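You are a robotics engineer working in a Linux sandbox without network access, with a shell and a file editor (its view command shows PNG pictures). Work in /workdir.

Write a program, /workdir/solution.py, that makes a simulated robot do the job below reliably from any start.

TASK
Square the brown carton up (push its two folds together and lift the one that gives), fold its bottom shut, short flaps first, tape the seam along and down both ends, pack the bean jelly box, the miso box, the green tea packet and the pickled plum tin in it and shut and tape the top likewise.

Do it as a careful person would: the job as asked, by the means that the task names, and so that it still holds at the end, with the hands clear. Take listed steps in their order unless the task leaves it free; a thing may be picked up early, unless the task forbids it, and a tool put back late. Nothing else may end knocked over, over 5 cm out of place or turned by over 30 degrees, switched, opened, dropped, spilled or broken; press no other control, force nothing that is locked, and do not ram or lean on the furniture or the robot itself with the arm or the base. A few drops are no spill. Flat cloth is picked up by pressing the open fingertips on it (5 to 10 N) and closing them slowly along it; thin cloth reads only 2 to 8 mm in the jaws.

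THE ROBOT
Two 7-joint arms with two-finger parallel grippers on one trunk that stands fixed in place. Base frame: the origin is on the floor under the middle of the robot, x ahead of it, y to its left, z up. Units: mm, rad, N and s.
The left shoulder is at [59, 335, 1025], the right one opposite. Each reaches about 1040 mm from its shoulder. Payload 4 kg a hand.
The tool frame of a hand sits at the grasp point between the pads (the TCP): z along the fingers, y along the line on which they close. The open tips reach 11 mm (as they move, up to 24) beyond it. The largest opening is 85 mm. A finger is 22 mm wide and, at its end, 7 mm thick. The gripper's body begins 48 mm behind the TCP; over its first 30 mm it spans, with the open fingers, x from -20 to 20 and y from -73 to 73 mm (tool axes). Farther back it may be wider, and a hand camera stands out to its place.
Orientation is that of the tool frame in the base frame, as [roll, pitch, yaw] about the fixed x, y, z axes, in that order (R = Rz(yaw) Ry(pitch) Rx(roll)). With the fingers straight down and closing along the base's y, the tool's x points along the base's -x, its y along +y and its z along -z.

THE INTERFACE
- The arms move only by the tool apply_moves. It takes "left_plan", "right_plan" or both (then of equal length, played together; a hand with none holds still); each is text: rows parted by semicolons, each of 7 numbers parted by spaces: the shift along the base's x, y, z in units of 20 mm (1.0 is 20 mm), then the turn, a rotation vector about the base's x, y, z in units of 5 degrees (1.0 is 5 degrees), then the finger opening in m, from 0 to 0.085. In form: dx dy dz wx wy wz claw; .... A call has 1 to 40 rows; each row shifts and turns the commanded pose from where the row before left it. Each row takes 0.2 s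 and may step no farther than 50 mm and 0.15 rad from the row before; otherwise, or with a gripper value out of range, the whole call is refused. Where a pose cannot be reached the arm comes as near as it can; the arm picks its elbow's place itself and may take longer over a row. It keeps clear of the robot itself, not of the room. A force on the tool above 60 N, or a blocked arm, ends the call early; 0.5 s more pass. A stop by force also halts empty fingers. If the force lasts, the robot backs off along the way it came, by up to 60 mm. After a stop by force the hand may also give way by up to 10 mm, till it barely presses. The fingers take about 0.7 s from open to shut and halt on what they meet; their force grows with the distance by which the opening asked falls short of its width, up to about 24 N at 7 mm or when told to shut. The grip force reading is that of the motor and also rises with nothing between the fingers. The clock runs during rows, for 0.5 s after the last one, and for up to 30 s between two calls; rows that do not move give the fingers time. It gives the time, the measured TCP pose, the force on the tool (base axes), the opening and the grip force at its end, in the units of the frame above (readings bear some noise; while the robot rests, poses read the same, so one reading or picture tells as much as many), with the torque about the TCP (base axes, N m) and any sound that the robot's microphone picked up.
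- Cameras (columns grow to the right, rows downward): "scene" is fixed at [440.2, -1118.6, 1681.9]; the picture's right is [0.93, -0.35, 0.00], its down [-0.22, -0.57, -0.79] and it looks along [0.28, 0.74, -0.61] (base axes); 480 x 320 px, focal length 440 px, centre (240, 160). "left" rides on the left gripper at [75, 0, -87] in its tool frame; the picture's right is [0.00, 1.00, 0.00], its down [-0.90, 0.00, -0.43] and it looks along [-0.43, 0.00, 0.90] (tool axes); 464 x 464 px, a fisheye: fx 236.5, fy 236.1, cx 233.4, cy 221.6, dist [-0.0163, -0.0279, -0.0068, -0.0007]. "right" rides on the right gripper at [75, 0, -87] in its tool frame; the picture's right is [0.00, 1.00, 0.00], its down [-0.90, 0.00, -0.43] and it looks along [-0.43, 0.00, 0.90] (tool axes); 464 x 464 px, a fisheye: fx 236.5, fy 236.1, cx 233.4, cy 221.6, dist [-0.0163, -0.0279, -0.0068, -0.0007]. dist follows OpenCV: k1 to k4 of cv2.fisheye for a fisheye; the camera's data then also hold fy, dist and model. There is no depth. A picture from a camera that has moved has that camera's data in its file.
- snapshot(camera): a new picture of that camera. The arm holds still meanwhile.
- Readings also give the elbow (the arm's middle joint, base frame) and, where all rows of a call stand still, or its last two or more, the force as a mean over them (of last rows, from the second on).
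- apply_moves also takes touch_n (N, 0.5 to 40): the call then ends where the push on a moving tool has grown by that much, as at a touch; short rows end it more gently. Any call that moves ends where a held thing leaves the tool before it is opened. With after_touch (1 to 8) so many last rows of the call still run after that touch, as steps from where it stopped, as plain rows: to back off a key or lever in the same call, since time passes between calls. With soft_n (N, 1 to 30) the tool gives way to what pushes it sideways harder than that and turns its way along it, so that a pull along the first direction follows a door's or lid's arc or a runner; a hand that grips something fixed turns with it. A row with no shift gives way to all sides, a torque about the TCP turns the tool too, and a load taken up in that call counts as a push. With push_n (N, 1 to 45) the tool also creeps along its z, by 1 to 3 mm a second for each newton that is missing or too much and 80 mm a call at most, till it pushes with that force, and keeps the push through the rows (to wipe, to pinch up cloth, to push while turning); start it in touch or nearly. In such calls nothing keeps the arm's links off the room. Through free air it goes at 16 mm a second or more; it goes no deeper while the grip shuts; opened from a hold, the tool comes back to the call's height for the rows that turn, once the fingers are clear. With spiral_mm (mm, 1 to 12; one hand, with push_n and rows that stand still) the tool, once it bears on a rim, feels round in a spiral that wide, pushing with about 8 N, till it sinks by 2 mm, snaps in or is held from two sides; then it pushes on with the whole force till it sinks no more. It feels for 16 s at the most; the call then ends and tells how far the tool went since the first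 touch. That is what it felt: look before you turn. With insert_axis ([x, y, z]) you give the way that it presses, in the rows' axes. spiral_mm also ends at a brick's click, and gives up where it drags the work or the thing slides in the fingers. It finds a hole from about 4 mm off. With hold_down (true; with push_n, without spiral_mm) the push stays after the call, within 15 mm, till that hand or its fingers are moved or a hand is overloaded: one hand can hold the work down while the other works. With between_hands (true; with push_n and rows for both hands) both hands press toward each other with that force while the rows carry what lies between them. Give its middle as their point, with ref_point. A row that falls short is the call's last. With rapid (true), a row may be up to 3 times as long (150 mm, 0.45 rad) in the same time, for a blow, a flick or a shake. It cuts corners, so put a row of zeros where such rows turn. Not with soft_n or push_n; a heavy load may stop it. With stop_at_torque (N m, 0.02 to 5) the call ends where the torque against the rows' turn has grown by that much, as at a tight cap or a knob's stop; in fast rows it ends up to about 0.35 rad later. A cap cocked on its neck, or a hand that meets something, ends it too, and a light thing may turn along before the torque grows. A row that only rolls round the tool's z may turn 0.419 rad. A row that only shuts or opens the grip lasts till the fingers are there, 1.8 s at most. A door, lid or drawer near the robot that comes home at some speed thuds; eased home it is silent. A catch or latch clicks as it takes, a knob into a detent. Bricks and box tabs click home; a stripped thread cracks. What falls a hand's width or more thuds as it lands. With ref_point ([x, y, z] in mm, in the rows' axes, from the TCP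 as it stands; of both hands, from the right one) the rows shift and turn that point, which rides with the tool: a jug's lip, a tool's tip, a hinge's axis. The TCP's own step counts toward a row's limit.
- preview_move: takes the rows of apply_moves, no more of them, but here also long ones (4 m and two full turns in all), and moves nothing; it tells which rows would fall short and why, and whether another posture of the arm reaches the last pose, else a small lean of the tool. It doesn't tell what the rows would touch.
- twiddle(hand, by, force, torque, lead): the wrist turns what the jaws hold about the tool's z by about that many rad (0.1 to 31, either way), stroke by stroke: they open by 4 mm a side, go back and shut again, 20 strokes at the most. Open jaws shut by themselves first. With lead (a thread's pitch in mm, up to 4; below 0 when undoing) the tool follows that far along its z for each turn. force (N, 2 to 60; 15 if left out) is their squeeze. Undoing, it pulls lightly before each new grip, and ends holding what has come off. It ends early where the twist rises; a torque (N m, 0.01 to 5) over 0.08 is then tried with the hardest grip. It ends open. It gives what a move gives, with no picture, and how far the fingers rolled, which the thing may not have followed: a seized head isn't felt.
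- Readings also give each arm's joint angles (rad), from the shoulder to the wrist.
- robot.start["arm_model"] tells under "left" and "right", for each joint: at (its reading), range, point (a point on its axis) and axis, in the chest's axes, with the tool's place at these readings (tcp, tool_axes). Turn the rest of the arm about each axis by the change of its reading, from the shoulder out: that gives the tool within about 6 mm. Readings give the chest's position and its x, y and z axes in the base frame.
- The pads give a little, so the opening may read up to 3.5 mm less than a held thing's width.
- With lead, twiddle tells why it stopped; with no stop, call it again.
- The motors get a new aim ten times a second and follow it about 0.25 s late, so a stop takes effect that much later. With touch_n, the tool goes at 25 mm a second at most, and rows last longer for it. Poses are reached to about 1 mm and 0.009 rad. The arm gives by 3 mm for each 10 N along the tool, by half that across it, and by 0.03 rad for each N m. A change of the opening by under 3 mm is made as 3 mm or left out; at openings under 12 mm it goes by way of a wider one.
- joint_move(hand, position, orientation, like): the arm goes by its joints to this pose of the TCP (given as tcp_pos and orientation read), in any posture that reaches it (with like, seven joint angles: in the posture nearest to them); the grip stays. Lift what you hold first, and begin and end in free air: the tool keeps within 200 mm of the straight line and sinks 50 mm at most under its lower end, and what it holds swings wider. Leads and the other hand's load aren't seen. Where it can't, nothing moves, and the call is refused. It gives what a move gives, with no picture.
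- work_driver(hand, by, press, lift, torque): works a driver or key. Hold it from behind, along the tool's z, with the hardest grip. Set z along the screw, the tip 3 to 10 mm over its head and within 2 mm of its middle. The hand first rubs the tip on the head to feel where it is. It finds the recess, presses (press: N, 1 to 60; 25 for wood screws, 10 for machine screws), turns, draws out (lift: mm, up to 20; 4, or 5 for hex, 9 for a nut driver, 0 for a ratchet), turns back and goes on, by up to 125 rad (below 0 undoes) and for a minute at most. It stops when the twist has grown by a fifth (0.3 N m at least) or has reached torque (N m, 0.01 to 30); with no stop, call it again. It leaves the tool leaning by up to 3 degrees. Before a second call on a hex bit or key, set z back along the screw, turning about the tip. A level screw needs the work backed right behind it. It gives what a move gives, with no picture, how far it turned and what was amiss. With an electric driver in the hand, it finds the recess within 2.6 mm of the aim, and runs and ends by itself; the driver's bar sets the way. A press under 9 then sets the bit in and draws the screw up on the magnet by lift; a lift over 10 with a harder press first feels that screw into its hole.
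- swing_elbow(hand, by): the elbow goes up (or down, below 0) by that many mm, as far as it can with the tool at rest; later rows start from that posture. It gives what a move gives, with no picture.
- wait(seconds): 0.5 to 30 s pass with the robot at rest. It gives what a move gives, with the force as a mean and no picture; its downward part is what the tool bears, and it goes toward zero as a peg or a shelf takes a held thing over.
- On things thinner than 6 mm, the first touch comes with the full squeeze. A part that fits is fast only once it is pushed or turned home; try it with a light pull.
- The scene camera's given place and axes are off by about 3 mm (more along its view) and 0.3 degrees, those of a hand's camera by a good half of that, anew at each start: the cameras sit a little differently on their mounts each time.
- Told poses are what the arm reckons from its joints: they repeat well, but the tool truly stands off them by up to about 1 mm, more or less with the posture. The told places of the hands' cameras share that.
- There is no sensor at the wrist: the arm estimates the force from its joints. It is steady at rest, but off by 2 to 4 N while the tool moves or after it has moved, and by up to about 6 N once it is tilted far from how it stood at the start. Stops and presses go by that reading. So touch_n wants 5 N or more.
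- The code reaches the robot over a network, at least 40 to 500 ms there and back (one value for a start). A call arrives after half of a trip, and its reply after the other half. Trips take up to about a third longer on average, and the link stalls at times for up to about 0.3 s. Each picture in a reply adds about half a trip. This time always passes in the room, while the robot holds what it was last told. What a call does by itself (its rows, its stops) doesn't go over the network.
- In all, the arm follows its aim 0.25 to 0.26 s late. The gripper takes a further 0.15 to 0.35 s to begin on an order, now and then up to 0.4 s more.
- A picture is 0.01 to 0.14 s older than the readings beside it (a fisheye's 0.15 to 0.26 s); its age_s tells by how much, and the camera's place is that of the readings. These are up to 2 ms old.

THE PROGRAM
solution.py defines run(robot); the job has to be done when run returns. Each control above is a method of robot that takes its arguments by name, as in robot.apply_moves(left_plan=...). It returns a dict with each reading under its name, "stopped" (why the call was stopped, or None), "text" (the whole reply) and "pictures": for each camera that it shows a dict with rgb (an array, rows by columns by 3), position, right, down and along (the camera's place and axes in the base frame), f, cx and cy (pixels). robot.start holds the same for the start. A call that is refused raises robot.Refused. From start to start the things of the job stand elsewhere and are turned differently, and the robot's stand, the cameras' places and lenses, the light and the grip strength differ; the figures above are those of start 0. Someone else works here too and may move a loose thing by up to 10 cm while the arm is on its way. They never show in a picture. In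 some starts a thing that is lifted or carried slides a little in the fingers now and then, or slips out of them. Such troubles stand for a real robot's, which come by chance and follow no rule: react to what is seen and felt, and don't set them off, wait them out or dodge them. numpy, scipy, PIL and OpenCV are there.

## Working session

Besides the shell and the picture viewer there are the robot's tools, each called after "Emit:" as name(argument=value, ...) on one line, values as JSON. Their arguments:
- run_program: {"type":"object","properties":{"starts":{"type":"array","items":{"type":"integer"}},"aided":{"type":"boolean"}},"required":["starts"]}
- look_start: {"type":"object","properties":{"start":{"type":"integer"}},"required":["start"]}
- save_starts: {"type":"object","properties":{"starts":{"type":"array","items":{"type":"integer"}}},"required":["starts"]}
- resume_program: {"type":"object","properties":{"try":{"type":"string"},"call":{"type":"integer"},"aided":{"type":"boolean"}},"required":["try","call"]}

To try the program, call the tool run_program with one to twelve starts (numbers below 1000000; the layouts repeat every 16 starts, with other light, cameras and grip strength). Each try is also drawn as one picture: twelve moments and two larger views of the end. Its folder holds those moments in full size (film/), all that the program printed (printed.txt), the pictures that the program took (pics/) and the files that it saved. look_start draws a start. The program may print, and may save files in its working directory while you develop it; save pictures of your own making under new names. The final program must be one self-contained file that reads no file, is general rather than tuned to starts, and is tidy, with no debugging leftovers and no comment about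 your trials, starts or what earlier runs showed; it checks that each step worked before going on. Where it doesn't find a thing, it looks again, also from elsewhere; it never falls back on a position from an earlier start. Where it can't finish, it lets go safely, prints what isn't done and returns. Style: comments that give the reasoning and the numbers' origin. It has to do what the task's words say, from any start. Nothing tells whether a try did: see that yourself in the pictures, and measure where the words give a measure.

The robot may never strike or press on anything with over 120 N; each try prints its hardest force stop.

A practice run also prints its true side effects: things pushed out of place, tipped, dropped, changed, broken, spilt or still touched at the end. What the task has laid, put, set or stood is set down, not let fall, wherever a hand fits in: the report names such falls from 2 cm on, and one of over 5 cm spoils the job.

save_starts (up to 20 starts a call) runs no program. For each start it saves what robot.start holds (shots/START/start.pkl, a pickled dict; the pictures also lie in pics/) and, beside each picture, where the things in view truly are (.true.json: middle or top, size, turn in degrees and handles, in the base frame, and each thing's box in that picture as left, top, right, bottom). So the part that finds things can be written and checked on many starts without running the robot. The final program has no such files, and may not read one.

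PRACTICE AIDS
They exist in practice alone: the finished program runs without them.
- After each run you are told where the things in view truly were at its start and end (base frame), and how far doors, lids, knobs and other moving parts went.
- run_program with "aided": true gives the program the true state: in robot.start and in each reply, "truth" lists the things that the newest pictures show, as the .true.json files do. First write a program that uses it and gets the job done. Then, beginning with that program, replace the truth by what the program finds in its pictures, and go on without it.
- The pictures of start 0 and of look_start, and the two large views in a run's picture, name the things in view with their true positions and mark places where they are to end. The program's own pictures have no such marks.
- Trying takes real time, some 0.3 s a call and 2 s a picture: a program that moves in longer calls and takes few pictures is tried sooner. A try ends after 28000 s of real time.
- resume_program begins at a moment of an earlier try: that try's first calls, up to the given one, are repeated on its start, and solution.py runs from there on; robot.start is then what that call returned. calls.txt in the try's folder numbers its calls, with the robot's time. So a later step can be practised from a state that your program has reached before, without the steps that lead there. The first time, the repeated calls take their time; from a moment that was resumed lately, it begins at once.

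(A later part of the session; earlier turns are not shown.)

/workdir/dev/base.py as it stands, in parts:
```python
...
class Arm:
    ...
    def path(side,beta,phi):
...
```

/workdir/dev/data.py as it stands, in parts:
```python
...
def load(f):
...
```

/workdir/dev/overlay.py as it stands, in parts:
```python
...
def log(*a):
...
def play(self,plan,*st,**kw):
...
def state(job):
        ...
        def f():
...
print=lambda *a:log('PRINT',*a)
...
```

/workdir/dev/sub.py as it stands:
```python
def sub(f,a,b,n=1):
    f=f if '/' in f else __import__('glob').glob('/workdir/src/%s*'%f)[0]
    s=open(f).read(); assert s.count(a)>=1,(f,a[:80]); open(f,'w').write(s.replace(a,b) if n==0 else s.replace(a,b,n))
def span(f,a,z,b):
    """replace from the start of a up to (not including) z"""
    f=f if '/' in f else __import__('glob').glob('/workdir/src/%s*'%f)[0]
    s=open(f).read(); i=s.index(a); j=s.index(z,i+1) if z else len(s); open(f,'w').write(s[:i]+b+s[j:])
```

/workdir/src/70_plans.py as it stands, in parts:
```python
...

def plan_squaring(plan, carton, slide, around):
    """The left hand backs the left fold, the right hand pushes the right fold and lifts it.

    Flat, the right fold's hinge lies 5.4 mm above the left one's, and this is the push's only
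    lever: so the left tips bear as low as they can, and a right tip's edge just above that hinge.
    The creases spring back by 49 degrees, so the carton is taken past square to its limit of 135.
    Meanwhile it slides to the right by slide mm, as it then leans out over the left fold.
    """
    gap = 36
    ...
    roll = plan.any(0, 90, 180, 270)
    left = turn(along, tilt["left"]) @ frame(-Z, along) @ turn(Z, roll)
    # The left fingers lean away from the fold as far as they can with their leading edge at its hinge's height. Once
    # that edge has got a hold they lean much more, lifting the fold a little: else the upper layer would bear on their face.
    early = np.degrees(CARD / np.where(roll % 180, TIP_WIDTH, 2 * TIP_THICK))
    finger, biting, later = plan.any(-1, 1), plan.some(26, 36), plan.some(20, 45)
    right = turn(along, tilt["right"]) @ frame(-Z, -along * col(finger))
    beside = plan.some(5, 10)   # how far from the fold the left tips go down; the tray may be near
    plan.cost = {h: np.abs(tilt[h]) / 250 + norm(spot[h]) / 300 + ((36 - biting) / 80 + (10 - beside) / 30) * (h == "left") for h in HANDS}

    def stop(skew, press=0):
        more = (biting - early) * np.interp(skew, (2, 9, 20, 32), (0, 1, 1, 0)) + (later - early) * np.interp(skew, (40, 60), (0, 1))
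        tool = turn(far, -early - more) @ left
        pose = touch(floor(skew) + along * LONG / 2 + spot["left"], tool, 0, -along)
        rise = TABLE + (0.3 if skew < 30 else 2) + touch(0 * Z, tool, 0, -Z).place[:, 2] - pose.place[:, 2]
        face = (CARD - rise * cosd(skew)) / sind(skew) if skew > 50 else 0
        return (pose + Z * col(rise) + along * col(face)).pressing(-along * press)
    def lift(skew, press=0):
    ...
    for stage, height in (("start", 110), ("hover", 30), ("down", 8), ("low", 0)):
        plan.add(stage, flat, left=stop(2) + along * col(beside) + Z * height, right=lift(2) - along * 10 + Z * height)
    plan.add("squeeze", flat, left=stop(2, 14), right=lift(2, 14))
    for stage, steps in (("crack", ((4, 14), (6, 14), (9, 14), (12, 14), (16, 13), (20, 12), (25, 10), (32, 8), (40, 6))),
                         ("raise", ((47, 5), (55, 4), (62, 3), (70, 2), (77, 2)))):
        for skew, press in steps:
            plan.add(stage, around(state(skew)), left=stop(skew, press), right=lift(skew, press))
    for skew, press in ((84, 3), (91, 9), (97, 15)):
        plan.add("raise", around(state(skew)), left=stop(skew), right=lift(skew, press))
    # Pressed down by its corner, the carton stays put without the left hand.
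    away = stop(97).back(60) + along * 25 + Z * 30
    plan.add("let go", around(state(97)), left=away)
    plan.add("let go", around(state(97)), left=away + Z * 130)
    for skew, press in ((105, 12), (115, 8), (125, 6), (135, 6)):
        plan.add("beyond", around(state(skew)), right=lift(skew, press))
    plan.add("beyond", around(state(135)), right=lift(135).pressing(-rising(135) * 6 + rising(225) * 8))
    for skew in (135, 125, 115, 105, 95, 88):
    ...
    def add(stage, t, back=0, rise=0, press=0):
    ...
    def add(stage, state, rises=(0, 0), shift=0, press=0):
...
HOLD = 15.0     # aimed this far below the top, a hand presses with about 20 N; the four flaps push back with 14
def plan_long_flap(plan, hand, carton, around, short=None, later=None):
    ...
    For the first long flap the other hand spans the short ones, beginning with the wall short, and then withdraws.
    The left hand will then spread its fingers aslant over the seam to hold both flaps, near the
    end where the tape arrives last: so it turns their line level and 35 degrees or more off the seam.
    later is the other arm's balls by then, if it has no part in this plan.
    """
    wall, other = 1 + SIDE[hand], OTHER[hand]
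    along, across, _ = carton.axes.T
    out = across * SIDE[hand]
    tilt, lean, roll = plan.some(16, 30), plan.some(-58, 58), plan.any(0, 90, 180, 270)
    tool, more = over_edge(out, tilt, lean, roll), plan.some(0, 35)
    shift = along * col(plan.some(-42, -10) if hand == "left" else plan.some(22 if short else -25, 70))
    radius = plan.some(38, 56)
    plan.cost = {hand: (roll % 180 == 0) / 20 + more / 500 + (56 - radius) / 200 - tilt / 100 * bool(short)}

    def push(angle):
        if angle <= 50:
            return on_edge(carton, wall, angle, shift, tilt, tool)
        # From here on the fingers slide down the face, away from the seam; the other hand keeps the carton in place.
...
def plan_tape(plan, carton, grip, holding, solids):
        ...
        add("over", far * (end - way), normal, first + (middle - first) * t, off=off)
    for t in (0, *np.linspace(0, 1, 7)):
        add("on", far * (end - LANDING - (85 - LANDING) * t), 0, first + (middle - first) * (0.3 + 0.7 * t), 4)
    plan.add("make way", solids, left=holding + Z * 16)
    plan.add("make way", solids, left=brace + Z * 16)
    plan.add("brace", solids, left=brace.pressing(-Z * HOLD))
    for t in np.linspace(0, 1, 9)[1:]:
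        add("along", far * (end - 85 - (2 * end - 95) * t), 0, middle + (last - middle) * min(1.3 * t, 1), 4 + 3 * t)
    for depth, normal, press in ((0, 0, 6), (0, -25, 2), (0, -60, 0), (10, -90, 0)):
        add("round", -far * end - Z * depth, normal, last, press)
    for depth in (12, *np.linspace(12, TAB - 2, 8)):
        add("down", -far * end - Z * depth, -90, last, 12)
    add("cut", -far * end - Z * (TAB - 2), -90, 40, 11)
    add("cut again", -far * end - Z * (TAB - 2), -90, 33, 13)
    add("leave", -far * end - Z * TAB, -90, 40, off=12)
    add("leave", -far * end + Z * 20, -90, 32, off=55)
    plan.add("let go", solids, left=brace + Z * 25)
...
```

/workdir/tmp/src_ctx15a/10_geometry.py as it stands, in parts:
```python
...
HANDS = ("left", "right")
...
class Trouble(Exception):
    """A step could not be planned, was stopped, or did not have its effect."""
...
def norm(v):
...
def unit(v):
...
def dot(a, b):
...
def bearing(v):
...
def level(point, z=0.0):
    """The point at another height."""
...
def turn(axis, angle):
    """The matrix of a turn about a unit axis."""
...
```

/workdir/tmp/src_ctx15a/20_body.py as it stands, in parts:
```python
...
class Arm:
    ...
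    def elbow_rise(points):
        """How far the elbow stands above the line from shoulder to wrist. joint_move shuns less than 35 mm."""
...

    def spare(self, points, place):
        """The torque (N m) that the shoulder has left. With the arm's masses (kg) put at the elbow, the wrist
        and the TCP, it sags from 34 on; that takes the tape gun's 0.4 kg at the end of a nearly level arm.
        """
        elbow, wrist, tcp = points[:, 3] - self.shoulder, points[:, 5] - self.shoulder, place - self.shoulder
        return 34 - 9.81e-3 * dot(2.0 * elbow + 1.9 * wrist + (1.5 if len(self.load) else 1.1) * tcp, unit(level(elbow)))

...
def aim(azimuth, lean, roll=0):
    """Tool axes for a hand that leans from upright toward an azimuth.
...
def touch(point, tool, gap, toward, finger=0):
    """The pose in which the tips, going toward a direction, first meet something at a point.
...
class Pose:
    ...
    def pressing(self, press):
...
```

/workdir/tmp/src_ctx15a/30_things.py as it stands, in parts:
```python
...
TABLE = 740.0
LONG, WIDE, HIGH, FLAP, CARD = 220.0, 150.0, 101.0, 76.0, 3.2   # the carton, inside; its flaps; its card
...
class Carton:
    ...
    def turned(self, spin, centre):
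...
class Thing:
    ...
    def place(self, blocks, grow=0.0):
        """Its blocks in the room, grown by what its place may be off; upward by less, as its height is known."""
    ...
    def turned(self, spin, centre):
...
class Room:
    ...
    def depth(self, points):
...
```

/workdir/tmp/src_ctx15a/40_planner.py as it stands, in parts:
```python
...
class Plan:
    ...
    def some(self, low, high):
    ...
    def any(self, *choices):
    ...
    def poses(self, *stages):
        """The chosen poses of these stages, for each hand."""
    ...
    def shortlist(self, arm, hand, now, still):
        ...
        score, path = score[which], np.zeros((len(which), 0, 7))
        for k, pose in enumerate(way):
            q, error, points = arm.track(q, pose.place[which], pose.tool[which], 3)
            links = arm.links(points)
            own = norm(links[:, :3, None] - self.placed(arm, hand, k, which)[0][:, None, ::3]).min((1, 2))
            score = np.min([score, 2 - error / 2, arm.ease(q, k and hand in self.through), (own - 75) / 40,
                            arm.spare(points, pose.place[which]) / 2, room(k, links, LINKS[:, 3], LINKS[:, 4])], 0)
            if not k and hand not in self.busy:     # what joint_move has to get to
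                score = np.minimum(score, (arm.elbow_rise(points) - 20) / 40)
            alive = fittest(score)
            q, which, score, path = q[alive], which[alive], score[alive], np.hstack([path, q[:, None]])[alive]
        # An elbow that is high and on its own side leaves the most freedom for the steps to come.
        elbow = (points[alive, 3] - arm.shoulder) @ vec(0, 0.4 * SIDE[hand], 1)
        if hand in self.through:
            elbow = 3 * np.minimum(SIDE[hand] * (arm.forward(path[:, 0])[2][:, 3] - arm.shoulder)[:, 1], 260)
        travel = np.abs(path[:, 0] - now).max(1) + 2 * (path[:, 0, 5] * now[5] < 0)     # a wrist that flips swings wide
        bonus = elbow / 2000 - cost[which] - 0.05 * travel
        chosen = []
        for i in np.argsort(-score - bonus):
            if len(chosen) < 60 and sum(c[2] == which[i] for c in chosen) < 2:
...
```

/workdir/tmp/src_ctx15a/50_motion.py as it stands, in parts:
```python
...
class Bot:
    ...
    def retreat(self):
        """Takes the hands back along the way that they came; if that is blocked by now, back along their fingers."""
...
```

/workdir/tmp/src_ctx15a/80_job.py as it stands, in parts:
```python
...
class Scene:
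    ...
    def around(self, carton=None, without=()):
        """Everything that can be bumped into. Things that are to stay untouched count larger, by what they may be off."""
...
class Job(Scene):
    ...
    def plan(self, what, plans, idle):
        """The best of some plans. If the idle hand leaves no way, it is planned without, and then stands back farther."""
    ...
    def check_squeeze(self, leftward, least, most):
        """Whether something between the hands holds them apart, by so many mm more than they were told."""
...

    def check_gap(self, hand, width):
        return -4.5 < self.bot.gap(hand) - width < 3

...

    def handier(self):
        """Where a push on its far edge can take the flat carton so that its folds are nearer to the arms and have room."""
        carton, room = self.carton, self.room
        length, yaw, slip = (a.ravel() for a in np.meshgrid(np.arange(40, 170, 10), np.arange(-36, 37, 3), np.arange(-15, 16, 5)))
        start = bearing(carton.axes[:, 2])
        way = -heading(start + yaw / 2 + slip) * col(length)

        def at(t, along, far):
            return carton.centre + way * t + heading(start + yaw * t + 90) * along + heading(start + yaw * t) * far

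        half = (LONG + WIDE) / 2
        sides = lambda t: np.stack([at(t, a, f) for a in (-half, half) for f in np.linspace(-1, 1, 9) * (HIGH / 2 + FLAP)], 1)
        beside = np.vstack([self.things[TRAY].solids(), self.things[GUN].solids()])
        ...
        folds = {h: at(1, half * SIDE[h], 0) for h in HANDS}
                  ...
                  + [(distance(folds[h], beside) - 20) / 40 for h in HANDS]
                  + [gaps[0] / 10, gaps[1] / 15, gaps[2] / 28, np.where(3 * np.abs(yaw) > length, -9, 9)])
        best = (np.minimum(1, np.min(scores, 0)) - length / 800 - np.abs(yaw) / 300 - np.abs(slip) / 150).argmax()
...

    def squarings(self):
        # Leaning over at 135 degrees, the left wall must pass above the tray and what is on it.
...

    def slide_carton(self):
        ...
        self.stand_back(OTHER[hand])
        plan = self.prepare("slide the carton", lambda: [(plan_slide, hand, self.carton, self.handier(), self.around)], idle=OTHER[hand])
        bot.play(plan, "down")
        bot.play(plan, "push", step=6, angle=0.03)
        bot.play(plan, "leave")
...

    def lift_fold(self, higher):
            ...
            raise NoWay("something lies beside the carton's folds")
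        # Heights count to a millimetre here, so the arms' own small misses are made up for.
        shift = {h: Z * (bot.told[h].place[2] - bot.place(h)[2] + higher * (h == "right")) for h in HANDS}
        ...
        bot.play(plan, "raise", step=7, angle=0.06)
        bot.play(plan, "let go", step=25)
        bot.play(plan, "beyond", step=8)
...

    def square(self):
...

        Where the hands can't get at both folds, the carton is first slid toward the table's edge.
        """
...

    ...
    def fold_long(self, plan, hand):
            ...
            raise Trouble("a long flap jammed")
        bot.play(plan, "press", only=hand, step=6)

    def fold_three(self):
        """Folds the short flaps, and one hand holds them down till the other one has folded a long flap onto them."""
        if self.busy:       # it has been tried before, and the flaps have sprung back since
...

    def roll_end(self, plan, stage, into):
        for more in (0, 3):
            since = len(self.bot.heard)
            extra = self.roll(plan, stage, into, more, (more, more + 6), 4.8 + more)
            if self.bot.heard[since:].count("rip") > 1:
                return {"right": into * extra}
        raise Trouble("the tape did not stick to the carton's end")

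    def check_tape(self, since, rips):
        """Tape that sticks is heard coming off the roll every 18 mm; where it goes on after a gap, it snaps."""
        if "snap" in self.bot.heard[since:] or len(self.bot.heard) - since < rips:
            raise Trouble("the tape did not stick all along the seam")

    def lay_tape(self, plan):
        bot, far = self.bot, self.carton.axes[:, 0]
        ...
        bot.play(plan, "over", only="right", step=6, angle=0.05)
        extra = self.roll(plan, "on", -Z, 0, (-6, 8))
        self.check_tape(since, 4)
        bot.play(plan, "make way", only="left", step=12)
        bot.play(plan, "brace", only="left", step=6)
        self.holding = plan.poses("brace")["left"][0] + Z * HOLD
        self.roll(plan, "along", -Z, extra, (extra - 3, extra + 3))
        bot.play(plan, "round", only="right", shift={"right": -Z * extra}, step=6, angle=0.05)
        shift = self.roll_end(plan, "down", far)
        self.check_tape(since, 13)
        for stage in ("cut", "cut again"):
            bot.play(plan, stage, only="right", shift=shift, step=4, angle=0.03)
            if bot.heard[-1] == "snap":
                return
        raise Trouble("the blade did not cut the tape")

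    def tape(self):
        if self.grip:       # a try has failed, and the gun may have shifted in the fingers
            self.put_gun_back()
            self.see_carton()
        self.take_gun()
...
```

View /workdir/tmp/m.png

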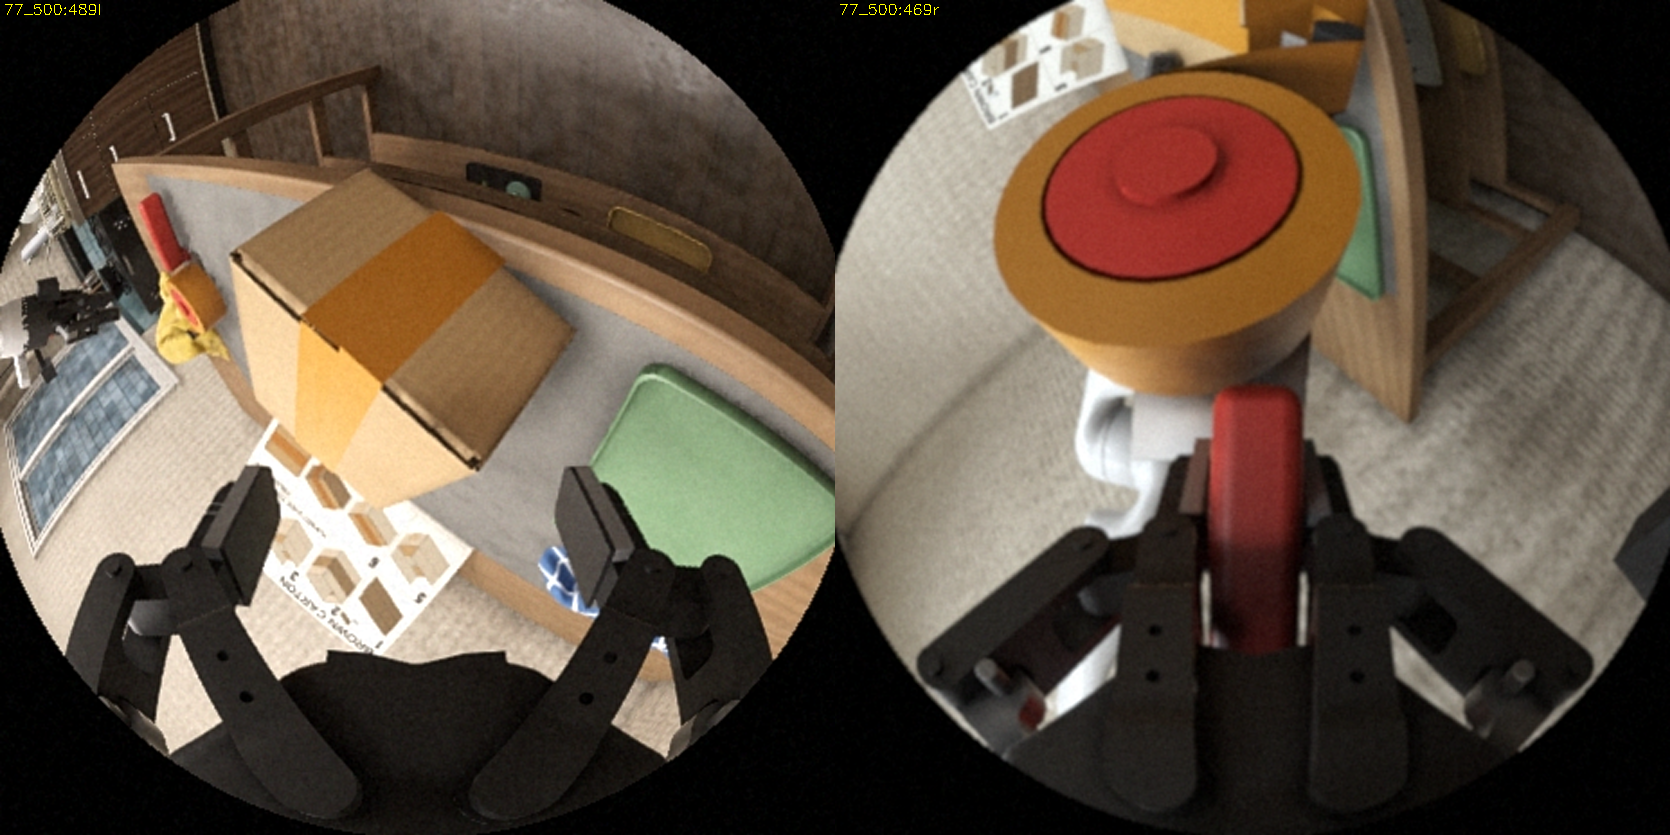

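```bash
cd /workdir; cat > tmp/ends.py <<'E'
import glob,pickle,re,numpy as np
for d in sorted(glob.glob('runs/06[0-9]_start*')+glob.glob('runs/07[0-2]_start*')):
    try: L=open(d+'/log.txt').read().split('\n')
    except: continue
    k=0; out=[]; shots=sorted(int(f[-7:-4]) for f in glob.glob(d+'/shot*'))
    for i,l in enumerate(L):
        m=re.match(r'== (\d+)',l)
        if m: k=int(m.group(1))
        m=re.match(r' +(\d+) +\d+ round ',l)
        if m:
            n=int(m.group(1)); near=None
            for s in [x for x in shots if x<n][::-1][:12]:
                S=pickle.load(open(d+'/shot%03d.pkl'%s,'rb')); c=S['state']['carton'][2]
                for w in ('left','right'):
                    for nm in ('wall','top flap','bottom flap'):
                        t=S['truth'].get('brown carton %s %s'%(w,nm))
                        if t and near is None: near=w if (np.array(t['centre'])-c['centre'])@c['axes'][:,0]<0 else {'left':'right','right':'left'}[w]
                if near: break
            snd=[]
            for x in L[i+1:i+14]:
                if 'FAILED' in x or 'let go' in x: break
                snd.append(('C' if ' cut' in x else '')+''.join(w[0] for w in re.findall('snap|rip',x)) or '.')
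            out.append('%d near=%s %s'%(k,near,' '.join(snd)))
    if any(o.startswith('17') for o in out): print(d[5:],' | '.join(out))
E
python3 tmp/ends.py
```

```text
072_start496 7 near=left r . . r . . . r . Cs | 17 near=right . r . . r . . . r . Cs . .
072_start499 7 near=right r . r . . . r . . Cs | 17 near=left . r . . r . sr | 17 near=left r . r . . . r . sr sr | 17 near=left r . . . r . . . . C C s
072_start500 7 near=left r . r . . . r . . Cs . | 17 near=right r . r . . . r . sr sr | 17 near=right r . . . . r . sr . . | 17 near=right r . r . . r . . sr . | 17 near=right r . r . . . r . sr .
072_start504 7 near=right r r r Cs | 17 near=left r r r Cs
072_start505 7 near=left r . . r . . . r . Cs | 17 near=right . r . . r . . . r . Cs . .
072_start506 7 near=left r . . . . . r . . Cs | 17 near=right r . r . . . r . . Cs
072_start511 7 near=left r . r . . . . r . Cs | 17 near=right . r . . r . . . r . Cs . .
```

```bash
cd /workdir; for s in 500 499; do grep -B5 "FAILED 17" runs/072_start$s/log.txt | sed 's/| *hardest.*//; s/hardest.*//' | cut -c1-100 | head -28; done; python3 - <<'E'
import pickle,numpy as np
for r,ns in (('072_start500',(422,430,468,473,478,479)),('072_start499',(376,414))):
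  for n in ns:
    S=pickle.load(open('/workdir/runs/%s/shot%03d.pkl'%(r,n),'rb')); c=S['state']['carton'][2]
    print(r,n,[(k[13:],((np.array(t['centre'])-c['centre'])@c['axes']).round(1).tolist()) for k,t in S['truth'].items() if k.endswith('wall') or 'front top' in k or 'back top' in k])
E
```

```text
  463  1099           R e[-3  3  1] F[-6  1 -5] g23  
  464  1100           R e[-4  3  1] F[-6  2 -5] g23  rip 
  465  1101           R e[-3  4  1] F[-6  2 -5] g23  
  466  1102           R e[-3  4  1] F[-6  1 -5] g23  snap rip 
  467  1103           R e[0 1 1] F[-1 -1 -6] g22  snap rip 
FAILED 17 tape the top call 467 Trouble('the tape did not stick all along the seam') 
--
  528  1219           R e[-3  2  2] F[-6  2 -5] g25  rip 
  529  1220           R e[-2  2  2] F[-6  2 -4] g25  
  530  1221           R e[-3  2  2] F[-6  2 -5] g25  snap rip 
  531  1222           R e[-2  2  2] F[-6  2 -5] g25  
  532  1224           R e[1 0 0] F[-1  0 -6] g22  
FAILED 17 tape the top call 532 Trouble('the tape did not stick all along the seam') 
--
  595  1349           R e[-2  1  0] F[-6  1 -5] g24  rip 
  596  1350           R e[-2  1  1] F[-6  1 -5] g24  
  597  1351           R e[-2  1  0] F[-5  1 -6] g24  
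  598  1352           R e[-2  1  1] F[-6  1 -5] g24  snap rip 
  599  1353           R e[0 0 0] F[ 0 -2 -7] g22  
FAILED 17 tape the top call 599 Trouble('the tape did not stick all along the seam') 
--
  660  1466           R e[-4  2  1] F[-7  2 -5] g24  
  661  1467           R e[-4  2  1] F[-7  2 -4] g24  rip 
  662  1468           R e[-3  3  1] F[-7  2 -4] g24  
  663  1469           R e[-4  3  1] F[-7  1 -4] g24  snap rip 
  664  1471           R e[0 0 0] F[-1 -2 -7] g22  
FAILED 17 tape the top call 664 Trouble('the tape did not stick all along the seam') 
  407   990           R e[-3  1  1] F[-10   3  -2] g24  
  408   991           R e[-3  0  1] F[-8  2 -2] g24  
  409   992           R e[-3  0  1] F[-8  2 -3] g24  rip
  411   993           R e[-3 -1  1] F[-8  2 -2] g24  
  412   994           R e[-3  0  1] F[-8  0 -3] g24  snap rip
FAILED 17 tape the top call 413 Trouble('the tape did not stick all along the seam') 
--
  475  1106           R e[-4  1  0] F[-8  2 -3] g23  
  476  1107           R e[-4  1  0] F[-8  2 -4] g23  rip
  477  1108           R e[-5  1  0] F[-8  1 -4] g23  
  478  1108           R e[-4  1  0] F[-7  2 -3] g23  snap rip
  479  1110           R e[-2  1  0] F[ 1 -1 -4] g22  snap rip
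FAILED 17 tape the top call 479 Trouble('the tape did not stick all along the seam') 
--
  541  1213           R e[0 2 4] F[0 0 9] g32  
  542  1214           R e[0 2 4] F[-1  0 11] g33  
  543  1217 cut       R e[-1  1  4] F[-1  1 10] g36  
  544  1219 cut again R e[-1  0  3] F[ 0  1 10] g38  
  545  1221           R e[-1  1 -2] F[ 1  0 -3] g22  snap
FAILED 17 tape the top call 545 Trouble('the blade did not cut the tape') 
--
  561  1250 hover     R e[0 0 0] F[-1  0  0] g50  
      unconvincing tray call 562 0.00/0/0.0 (no truth)
  563  1254 on        R e[-1  0  1] F[-1  0  0] g50  
   SLIPPED at call 565 apply_moves stopped in row 10 (right hand): the held thing left the tool; the
  565  1259 up        R e[  0  -1 -30] F[-2  0  1] g0  
FAILED 17 tape the top call 565 Slipped('it slipped out of the fingers') 
072_start500 422 [('right wall', [-111.7, -3.3, -1.7]), ('back top flap', [-3.0, 36.3, 49.3]), ('front top flap', [4.0, -40.7, 49.3]), ('back wall', [-3.3, 75.2, -1.7])]
072_start500 430 [('right wall', [-111.7, -3.3, -1.7]), ('back top flap', [-3.0, 36.3, 49.3]), ('front top flap', [4.0, -40.7, 49.3]), ('back wall', [-2.9, 74.3, -1.7])]
072_start500 468 [('back top flap', [-3.0, 36.3, 49.3]), ('back wall', [-2.9, 74.3, -1.7]), ('front top flap', [4.0, -40.7, 49.3]), ('right wall', [-110.8, -2.8, -1.7])]
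072_start500 473 [('back top flap', [-3.0, 36.3, 49.3]), ('back wall', [-2.9, 74.3, -1.7]), ('front top flap', [4.0, -40.7, 49.3]), ('right wall', [-110.8, -2.8, -1.7])]
072_start500 478 [('back top flap', [-2.1, 36.7, 49.3]), ('back wall', [-2.9, 74.3, -1.7]), ('front top flap', [4.0, -40.7, 49.3]), ('right wall', [-110.8, -2.8, -1.7])]
072_start500 479 [('back top flap', [-2.1, 36.7, 49.3]), ('back wall', [-2.9, 74.3, -1.7]), ('front top flap', [4.0, -40.7, 49.3]), ('right wall', [-110.8, -2.8, -1.7])]
072_start499 376 [('front top flap', [-4.6, 38.6, 49.3]), ('back top flap', [0.6, -39.0, 49.3]), ('left wall', [-114.1, 0.2, -1.7]), ('back wall', [0.7, -76.7, -1.7])]
072_start499 414 [('front top flap', [-0.1, 38.3, 49.3]), ('back top flap', [6.9, -38.6, 49.3]), ('left wall', [-108.9, -2.1, -1.7]), ('back wall', [7.3, -77.2, -1.7])]
```

```bash
cd /workdir; cat > tmp/rips.py <<'E'
import glob,re
for d in sorted(glob.glob('runs/06[0-9]_start*')+glob.glob('runs/07[0-2]_start*')):
    try: L=open(d+'/log.txt').read().split('\n')
    except: continue
    out=[]; cur=None
    for l in L:
        m=re.match(r' +(\d+) +\d+ (.{9})',l)
        if 'FAILED' in l or l.startswith('=='):
            if cur: out.append(cur)
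            cur=None
        if not m: continue
        t=m.group(2).strip()
        if t=='start': cur=''
        if cur is not None:
            cur+={'over':'|','brace':'|','round':'|','cut':'|'}.get(t,'')+''.join(w[0] for w in re.findall('snap|rip',l))
    out=[o for o in out if o.count('|')>=3]
    if out: print(d[5:],'  '.join('%s(%d)'%(o,''.join(o.split('|')[1:4]).split('s')[0].count('r')) for o in out))
E
python3 tmp/rips.py
```

```text
071_start407 rrr|rrrrr|rrrrrr|rrrr|s(15)
072_start496 rrr|rrrrr|rrrrrrr|rrr|s(15)  rrr|rrrrr|rrrrrrr|rrr|s(15)
072_start499 rrr|rrrrr|rrrrrrr|rrr|s(15)  rrr|rrrr|rrrrrrr|rrrrsr(15)  rrr|rrrr|rrrrrrr|rrrrsrsr(15)  rrr|rrrr|rrrrrrr|rrr|s(14)
072_start500 rrr|rrrrr|rrrrrrr|rrr|s(15)  rrr|rrrrr|rrrrrrr|rrrsrsr(15)  rr|rrrrr|rrrrrrr|rrsr(14)  rrr|rrrrr|rrrrrrr|rrrsr(15)  rrr|rrrrr|rrrrrrr|rrrsr(15)
072_start504 rrr|rrrrr|rrrrrrr|rrr|s(15)  rrr|rrrrr|rrrrrrr|rrr|s(15)
072_start505 rrr|rrrrr|rrrrrrr|rrr|s(15)  rrr|rrrrr|rrrrrrr|rrr|s(15)
072_start506 rrr|rrrr|rrrrrrr|rrrr|s(15)  rrr|rrrrr|rrrrrrr|rrr|s(15)
072_start511 rrr|rrrrr|rrrrrrr|rrr|s(15)  rrr|rrrrr|rrrrrrr|rrr|s(15)
```

```bash
cd /workdir; awk '$1>=486 && $1<=545 || /see_carton/' runs/072_start499/log.txt | cut -c1-130 | tail -48
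```

```text
   see_carton carton call 199 moved 7mm 2deg err [2 2 0] 1deg skew 90.6/92.4 0.59/102/18.1
   see_carton carton call 213 moved 2mm 0deg err [1 2 1] 2deg skew 90.8/92.4 0.79/73/16.2
   see_carton carton call 218 moved 0mm 0deg err [1 3 1] 2deg skew 90.8/92.4 0.63/38/14.6
  496  1139 hover     R e[0 0 0] F[-1 -1  0] g50  
  498  1143 on        R e[0 1 0] F[-2 -1  2] g50  
  500  1148 up        R e[0 0 0] F[-1  0 -3] g22  
  507  1166 start     L e[ 4 -1 12] F[5 1 6] g0  
  508  1168           R e[ 2 -1  0] F[ 4 -2 -3] g22  C[-3 -1  0] rip
  510  1170           R e[ 3 -1  1] F[ 5 -2 -5] g22  rip
  512  1172           R e[ 3 -1  1] F[ 5 -1 -4] g22  rip
  514  1176 over      R e[-1 -1  0] F[ 1  0 -4] g22  
  515  1177           R e[0 0 3] F[2 0 4] g22  rip
  516  1178           R e[0 0 5] F[1 0 7] g22  
  517  1179           R e[1 0 5] F[2 0 7] g22  
  518  1180           R e[1 0 5] F[3 0 6] g22  rip
  519  1182           R e[1 0 5] F[2 0 7] g22  
  520  1183           R e[ 2 -1  5] F[2 1 8] g22  rip
  521  1184           R e[1 0 4] F[2 0 7] g22  rip
  522  1186           R e[1 0 5] F[2 1 7] g22  
  523  1187 make way  L e[0 0 0] F[ 2  1 -4] g0  
  524  1189 brace     L e[ 0 -1 12] F[0 8 6] g0  
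  525  1191           R e[ 0 -1  4] F[1 0 8] g22  rip
  526  1193           R e[ 1 -1  4] F[ 1 -2  6] g22  rip
  527  1195           R e[ 1 -1  4] F[ 2 -1  7] g22  rip
  528  1197           R e[1 0 3] F[ 2 -1  8] g22  rip
  530  1201           R e[0 1 2] F[ 1 -3  4] g22  rip
  531  1202           R e[0 0 2] F[ 2 -1  5] g22  rip
  532  1204           R e[0 0 2] F[ 2 -2  6] g22  rip
  533  1206 round     R e[-1  2  5] F[-2  0 11] g24  rip
  534  1207           R e[-1  1  4] F[-1  0  9] g24  rip
  535  1208           R e[-1  2  4] F[-2 -1 11] g24  
  536  1209           R e[-1  2  4] F[-2 -1 10] g25  
  537  1210           R e[-1  2  4] F[-1  0 10] g27  
  538  1211           R e[0 3 4] F[-1  1 11] g28  rip
  539  1212           R e[0 4 5] F[-1  1 10] g29  
  540  1212           R e[0 4 5] F[ 1  2 11] g30  
  541  1213           R e[0 2 4] F[0 0 9] g32  
  542  1214           R e[0 2 4] F[-1  0 11] g33  
  543  1217 cut       R e[-1  1  4] F[-1  1 10] g36  
  544  1219 cut again R e[-1  0  3] F[ 0  1 10] g38  
  545  1221           R e[-1  1 -2] F[ 1  0 -3] g22  snap
```

```bash
cd /workdir; python3 - <<'E'
import sys; sys.path.insert(0,'dev')
from sub import *
# squaring
sub('70','''        plan.add("raise", around(state(skew)), left=stop(skew), right=lift(skew, press))''','''        plan.add("upright", around(state(skew)), left=stop(skew), right=lift(skew, press))''')
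sub('70','np.abs(tilt[h]) / 250 + norm(spot[h])','np.abs(tilt[h]) / 170 + norm(spot[h])')
sub('70','''def plan_squaring(''','''def plan_shift(plan, hand, carton, goal, around):
    """Shut tips bear on the flat carton's middle with 9 N. They grip it better than the table does, but can't turn it."""
    lean = plan.some(0, 40)
    pose = touch(level(carton.centre, TABLE + 4 * CARD), aim(plan.some(-180, 180), lean, plan.some(-180, 180)), 0, -Z)
    end, plan.cost, plan.result = pose + (goal.centre - carton.centre), {hand: lean / 200}, goal
    plan.add("start", around(carton), **{hand: pose + Z * 110})
    plan.add("hover", around(carton), **{hand: pose + Z * 30})
    plan.add("down", around(carton), **{hand: pose.pressing(-Z * 6)})
    plan.add("push", around(goal), **{hand: end.pressing(-Z * 6)})
    plan.add("leave", around(goal), **{hand: end + Z * 130})


def plan_squaring(''')
span('80','    def handier(self):','        start = bearing(carton.axes[:, 2])','''    def slidings(self, hand):
        """How to slide the flat carton so that its folds are nearer to the arms and have room.

        A push on its far edge can turn it, but takes it only 15 degrees aside; farther aside, it has to be drawn.
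        """
        carton, room = self.carton, self.room
        length, yaw, slip = (a.ravel() for a in np.meshgrid(np.arange(40, 170, 10), np.arange(-36, 37, 3), np.r_[-10:11:5, -90:91:15]))
        drawn = np.abs(slip) > 15
''')
span('80','                  + [gaps[0] / 10, gaps[1] / 15','    def squarings(self):','''                  + [gaps[0] / 10, gaps[1] / 15, gaps[2] / 28])
        possible = (3 * np.abs(yaw) <= length * ~drawn) & (room.depth(carton.centre + way) > 45)
        merit = np.minimum(1, np.min(scores, 0)) - length / 800 - np.abs(yaw) / 300 - np.minimum(np.abs(slip), 30) / 150
        best = np.where(possible, merit, -np.inf).argmax()
        goal = carton.turned(turn(Z, yaw[best]), carton.centre + way[best])
        return [(plan_shift if drawn[best] else plan_slide, hand, carton, goal, self.around)]

''')
sub('80','''lambda: [(plan_slide, hand, self.carton, self.handier(), self.around)], idle''','''lambda: self.slidings(hand), idle''')
sub('80','''        bot.play(plan, "down")
        bot.play(plan, "push", step=6, angle=0.03)''','''        bot.play(plan, "down", step=8)
        bot.play(plan, "push", step=6, angle=0.03)''')
span('80','        # Heights count to a millimetre here','        bot.play(plan, "let go", step=25)','''        # Heights count to a millimetre here, so the arms' own small misses are made up for. The left tips may graze the table.
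        shift = {h: Z * (bot.told[h].place[2] - bot.place(h)[2] + more) for h, more in zip(HANDS, (-1.2, higher))}
        # A carton that is lifted without opening stays 22 mm longer than one that has opened to 40 degrees;
        # left tips that ride up over their fold rise by its 5 mm.
        for stage, least, most in (("squeeze", 14, 40), ("crack", 3, 18), ("raise", -4, 16)):
            bot.play(plan, stage, shift=shift, step=3, angle=0.06)
            if not (self.check_squeeze(leftward, least, most) and self.check_height("left", -9, 3.5)):
                bot.retreat()
                return
        bot.play(plan, "upright", step=7, angle=0.06)
''')
sub('80','''    def check_gap(self''','''    def check_height(self, hand, least, most):
        """Whether a hand is kept so many mm higher than it was told to be."""
        return least < (self.bot.place(hand) - self.bot.told[hand].place)[2] < most

    def check_gap(self''')
sub('80','''Where the hands can't get at both folds, the carton is first slid toward the table's edge.''','''Where the hands can't get at both folds, the carton is slid first.''')
# long flap
sub('70','''    tilt, lean, roll = plan.some(16, 30), plan.some(-58, 58), plan.any(0, 90, 180, 270)
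''','''    # Till a long flap is held down, only the tips' broad side is safe against slipping off the edge.
    tilt, lean, roll = plan.some(16, 30), plan.some(-58, 58), plan.any(*range(90, 450, 180 if short else 90))
''')
sub('80','''        bot.play(plan, "press", only=hand, step=6)
''','''        bot.play(plan, "press", only=hand, step=6)
        if not self.check_height(hand, 4, HOLD + 2):
            raise Trouble("a long flap did not fold")
''')
# elbow
sub('20','''    def spare(self''','''    def elbow_swing(self, points):
        """How far (degrees) the elbow has swung outward about that line."""
        line, upper = unit(points[:, 5] - points[:, 1]), points[:, 3] - points[:, 1]
        across = unit(np.cross(Z, line))
        return np.degrees(np.arctan2(dot(upper, across) * np.sign(self.shoulder[1]), dot(upper, np.cross(line, across))))

    def spare(self''')
sub('40','''                score = np.minimum(score, (arm.elbow_rise(points) - 20) / 40)
''','''                score = np.minimum(score, (arm.elbow_rise(points) - 20) / 40)
            if not k and hand in self.through:      # else the elbow swings inward, against the trunk
                score = np.minimum(score, (arm.elbow_swing(points) - 5) / 20)
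''')
# tape
span('80','    def roll_end(self','    def lay_tape(self','''    def roll_end(self, plan, stage, into):
        for more in (0, 3):
            since = len(self.bot.heard)
            extra = self.roll(plan, stage, into, more, (more, more + 6), 4.8 + more)
            if self.check_tape(since, 2):
                return {"right": into * extra}
        raise Trouble("the tape did not stick to the carton's end")

    def check_tape(self, since, rips):
        """Whether tape has been heard coming off the roll so often, which it does every 18 mm, before it snapped."""
        return (self.bot.heard[since:] + ["snap"]).index("snap") >= rips

''')
span('80','''        extra = self.roll(plan, "on"''','    def tape(self):','''        extra = self.roll(plan, "on", -Z, 0, (-6, 8))
        if not self.check_tape(since, 4):
            raise Trouble("the tape did not stick to the flaps")
        bot.play(plan, "make way", only="left", step=12)
        bot.play(plan, "brace", only="left", step=6)
        self.holding = plan.poses("brace")["left"][0] + Z * HOLD
        self.roll(plan, "along", -Z, extra, (extra - 3, extra + 3))
        bot.play(plan, "round", only="right", shift={"right": -Z * extra}, step=6, angle=0.05)
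        shift = self.roll_end(plan, "down", far)
        if not self.check_tape(since, 13):
            raise Trouble("the tape did not stick all along the seam")
        for stage in ("cut", "cut again"):
            bot.play(plan, stage, only="right", shift=shift, step=4, angle=0.03)
            if bot.heard[-1] == "snap":
                return
        if "snap" not in bot.heard[since:]:
            raise Trouble("the blade did not cut the tape")

''')
sub('70','''    for depth, normal, press in ((0, 0, 6), (0, -25, 2), (0, -60, 0), (10, -90, 0)):''','''    for depth, normal, press in ((0, 0, 6), (0, -25, 2), (0, -60, -4), (10, -90, -5)):''')
E
cat dev/mock.py | head -90
```

```text
import sys,json,pickle,glob,re,time,os; sys.path.insert(0,'/workdir/dev'); os.environ['OMP_NUM_THREADS']=os.environ['OPENBLAS_NUM_THREADS']='1'
import numpy as np, build
from scipy.spatial.transform import Rotation as Rot
def make(i,last=99,noise=0,seed=0):
    G={}; exec(compile(build.dev(last,verbose=False,mock=True),'sol','exec'),G); st=pickle.load(open(f'/workdir/shots/{i}/start.pkl','rb')); rng=np.random.default_rng(seed)
    class R:
        class Refused(Exception): pass
        def __init__(s):
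            s.start=st; s.arm={h:G['Arm'](st,h) for h in G['HANDS']}; s.q={h:np.array(st[h+'_joint angles']) for h in s.arm}; s.g={h:85 for h in s.arm}; s.t=0
            s.cmd={h:(np.array(st[h+'_tcp_pos']),Rot.from_euler('xyz',st[h+'_orientation']).as_matrix()) for h in s.arm}
        def out(s):
            o=dict(text='',stopped=None,clock=s.t)
            for h in s.arm: o.update({h+'_tcp_pos':s.cmd[h][0],h+'_orientation':Rot.from_matrix(s.cmd[h][1]).as_euler('xyz'),h+'_finger_gap':s.g[h],h+'_force':[0,0,0],h+'_joint angles':s.q[h],h+'_finger_force':0})
            return o
        def apply_moves(s,**k):
            for h in s.arm:
                if h+'_plan' in k:
                    rows=np.array([[float(x) for x in r.split()] for r in k[h+'_plan'].split(';')])
                    for r in rows:
                        s.cmd[h]=(s.cmd[h][0]+r[:3]*20,Rot.from_rotvec(np.radians(r[3:6]*5)).as_matrix()@s.cmd[h][1]); s.g[h]=max(r[6]*1000,20*(h in G['JOB'][0].bot.carrying))
                        s.q[h]=s.arm[h].track(s.q[h][None],*s.cmd[h],2)[0][0]
            s.t+=len(rows)*.2+.8; o=s.out(); o['text']='heard: snap' if getattr(G['JOB'][0].bot,'tag','')=='cut' else 'heard: rip' if G['JOB'][0].grip else ''; return o
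        def wait(s,seconds): s.t+=seconds; return s.out()
        def joint_move(s,hand,position,orientation,like):
            s.q[hand]=np.array(like); s.cmd[hand]=(np.array(position),Rot.from_euler('xyz',orientation).as_matrix()); s.t+=3.3; return s.out()
    J=G['Job']; L=json.load(open(f'/workdir/dev/layouts/{i}.json')); T=L['T']
    def survey(s):
        s.room=G['Room'](np.array(L['room'][0]),L['room'][1]); tt=G['true_thing']
        s.things={t.name:t for t in [tt(n,T[n]) for n in ('red tape gun','green tray',*G['GOODS'])]}
        s.carton=G['truth_carton'](T,None); s.carton.flaps=np.nan_to_num(s.carton.flaps)
    J.survey=survey
    if os.environ.get('STAND'):
        def stand(s): s.carton=G['Carton'](s.spot,G['turn'](G['Z'],s.seam),90).resting()
        J.square=stand; qt=J.quarter_turn; J.quarter_turn=lambda s,i,e=None:qt(s,i,e) if i else None
    for n in dir(J):
        if n.startswith('see_'): setattr(J,n,lambda s,*a,**k:90 if 0 else True)
        if n.startswith('check_'): setattr(J,n,lambda s,*a,**k:True)
    J.check_there=lambda s,h,slack:slack!=3
    J.see_flaps=lambda s,w:s.carton.flaps[1,w].min()
    return G,R()
def one(a):
    i,last=a; G,r=make(i,last); t=time.time(); G['run'](r); open(f'/workdir/tmp/mock{i}.txt','w').write('\n'.join(G['LOG'])+'\n'); L=G['LOG']
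    sc=[];k=None
    for l in L:
        if l.startswith('=='): k=l.split()[1]
        if l.startswith(' plan'):
            v=float(re.search(r'=(\d\.\d\d)',l).group(1))
            if v<.65: sc.append('%s:%s=%.2f'%(k,l.split()[1],v))
    f=max([n for n,l in enumerate(L) if 'PLAN FAIL' in l],default=None); sc+=['SLID']*sum('plan slide' in l for l in L)
    return '%2d %s %s | %s (%.0fs)'%(i,next((l.strip() for l in L if 'spot' in l),''),' '.join(sc),L[-1][:700],time.time()-t)+(''.join('\n     '+l[:250] for l in L[f:-1]) if f and 'no way' in L[-1] or "get at" in L[-1] else '')
if __name__=='__main__':
    from multiprocessing import Pool
    ids=[int(x) for x in sys.argv[1].split(',')] if sys.argv[1]!='all' else range(16); last=int(sys.argv[2]) if len(sys.argv)>2 else 99
    for s in Pool(2).imap(one,[(i,last) for i in ids]): print(s,flush=True)
```

```bash
cd /workdir; timeout 570 python3 dev/mock.py all 7
```

```text
 0 spot [ 611. -116.  740.] -42.0  | == END call 125 t=333 {'rip': 39, 'snap': 1} (34s)
 1 spot [611. -85. 740.] -39.0  | == END call 123 t=326 {'rip': 39, 'snap': 1} (40s)
 2 spot [ 610.3 -119.   740. ] -42.0  | == END call 121 t=321 {'rip': 39, 'snap': 1} (38s)
 3 spot [ 366.7 -573.   740. ] -21.0 2:square=0.64 SLID | == END call 132 t=351 {'rip': 39, 'snap': 1} (57s)
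 4 spot [608.5 -13.  740. ] -30.0  | == END call 121 t=320 {'rip': 39, 'snap': 1} (44s)
 5 spot [ 605.2 -130.   740. ] -45.0 2:slide=0.53 SLID | == END call 131 t=347 {'rip': 39, 'snap': 1} (60s)
 6 spot [ 610. -140.  740.] -45.0  | == END call 123 t=326 {'rip': 39, 'snap': 1} (41s)
 7 spot [ 613.3 -109.   740. ] -42.0  | == END call 128 t=342 {'rip': 39, 'snap': 1} (41s)
 8 spot [ 355.9 -508.8  740. ] -12.0 2:square=0.64 SLID | == END call 148 t=403 {'rip': 39, 'snap': 1} (64s)
 9 spot [ 607. -156.  740.] -48.0  | == END call 126 t=336 {'rip': 39, 'snap': 1} (36s)
10 spot [607.2 221.9 740. ] -30.0 2:square=0.32 SLID SLID | FAILED 3 stand the carton bottom up call 31 NoWay('no way to turn the carton')  (53s)
      PLAN FAIL turn the carton ['-0.35>-0.03>-0.03>-0.03', 'reach', '-0.28>-0.03>-0.03>-0.03', 'reach']
           why: -0.03 l reach near3 ; 0.11 r turn12 [-42 -15 -93] s21 ; 0.32 l ease near3[-0.5  0.4  0.1  2.5 -1.6  0.5  2.9]
           why: right reach 0 ; left reach 225
           why: -0.03 l reach near3 ; 0.46 l ease leave20[-0.9  1.  -0.1  1.5 -0.6  1.9 -1.9]
           why: right reach 0 ; left reach 262
11 spot [630.6 270.8 740. ] -30.0 SLID SLID SLID SLID SLID SLID SLID SLID | FAILED 2 square the carton call 51 Trouble("the carton's fold did not give")  (134s)
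12 spot [ 366.  -575.4  740. ] -21.0 SLID | == END call 139 t=375 {'rip': 39, 'snap': 1} (58s)
13 spot [607.1 222.2 740. ] -30.0 SLID SLID SLID SLID SLID SLID SLID SLID | FAILED 2 square the carton call 51 Trouble("the carton's fold did not give")  (123s)
14 spot [ 612. -130.  740.] -45.0  | == END call 126 t=334 {'rip': 39, 'snap': 1} (40s)
15 spot [ 611.5 -150.   740. ] -48.0 2:square=0.64 | == END call 125 t=332 {'rip': 39, 'snap': 1} (36s)
```

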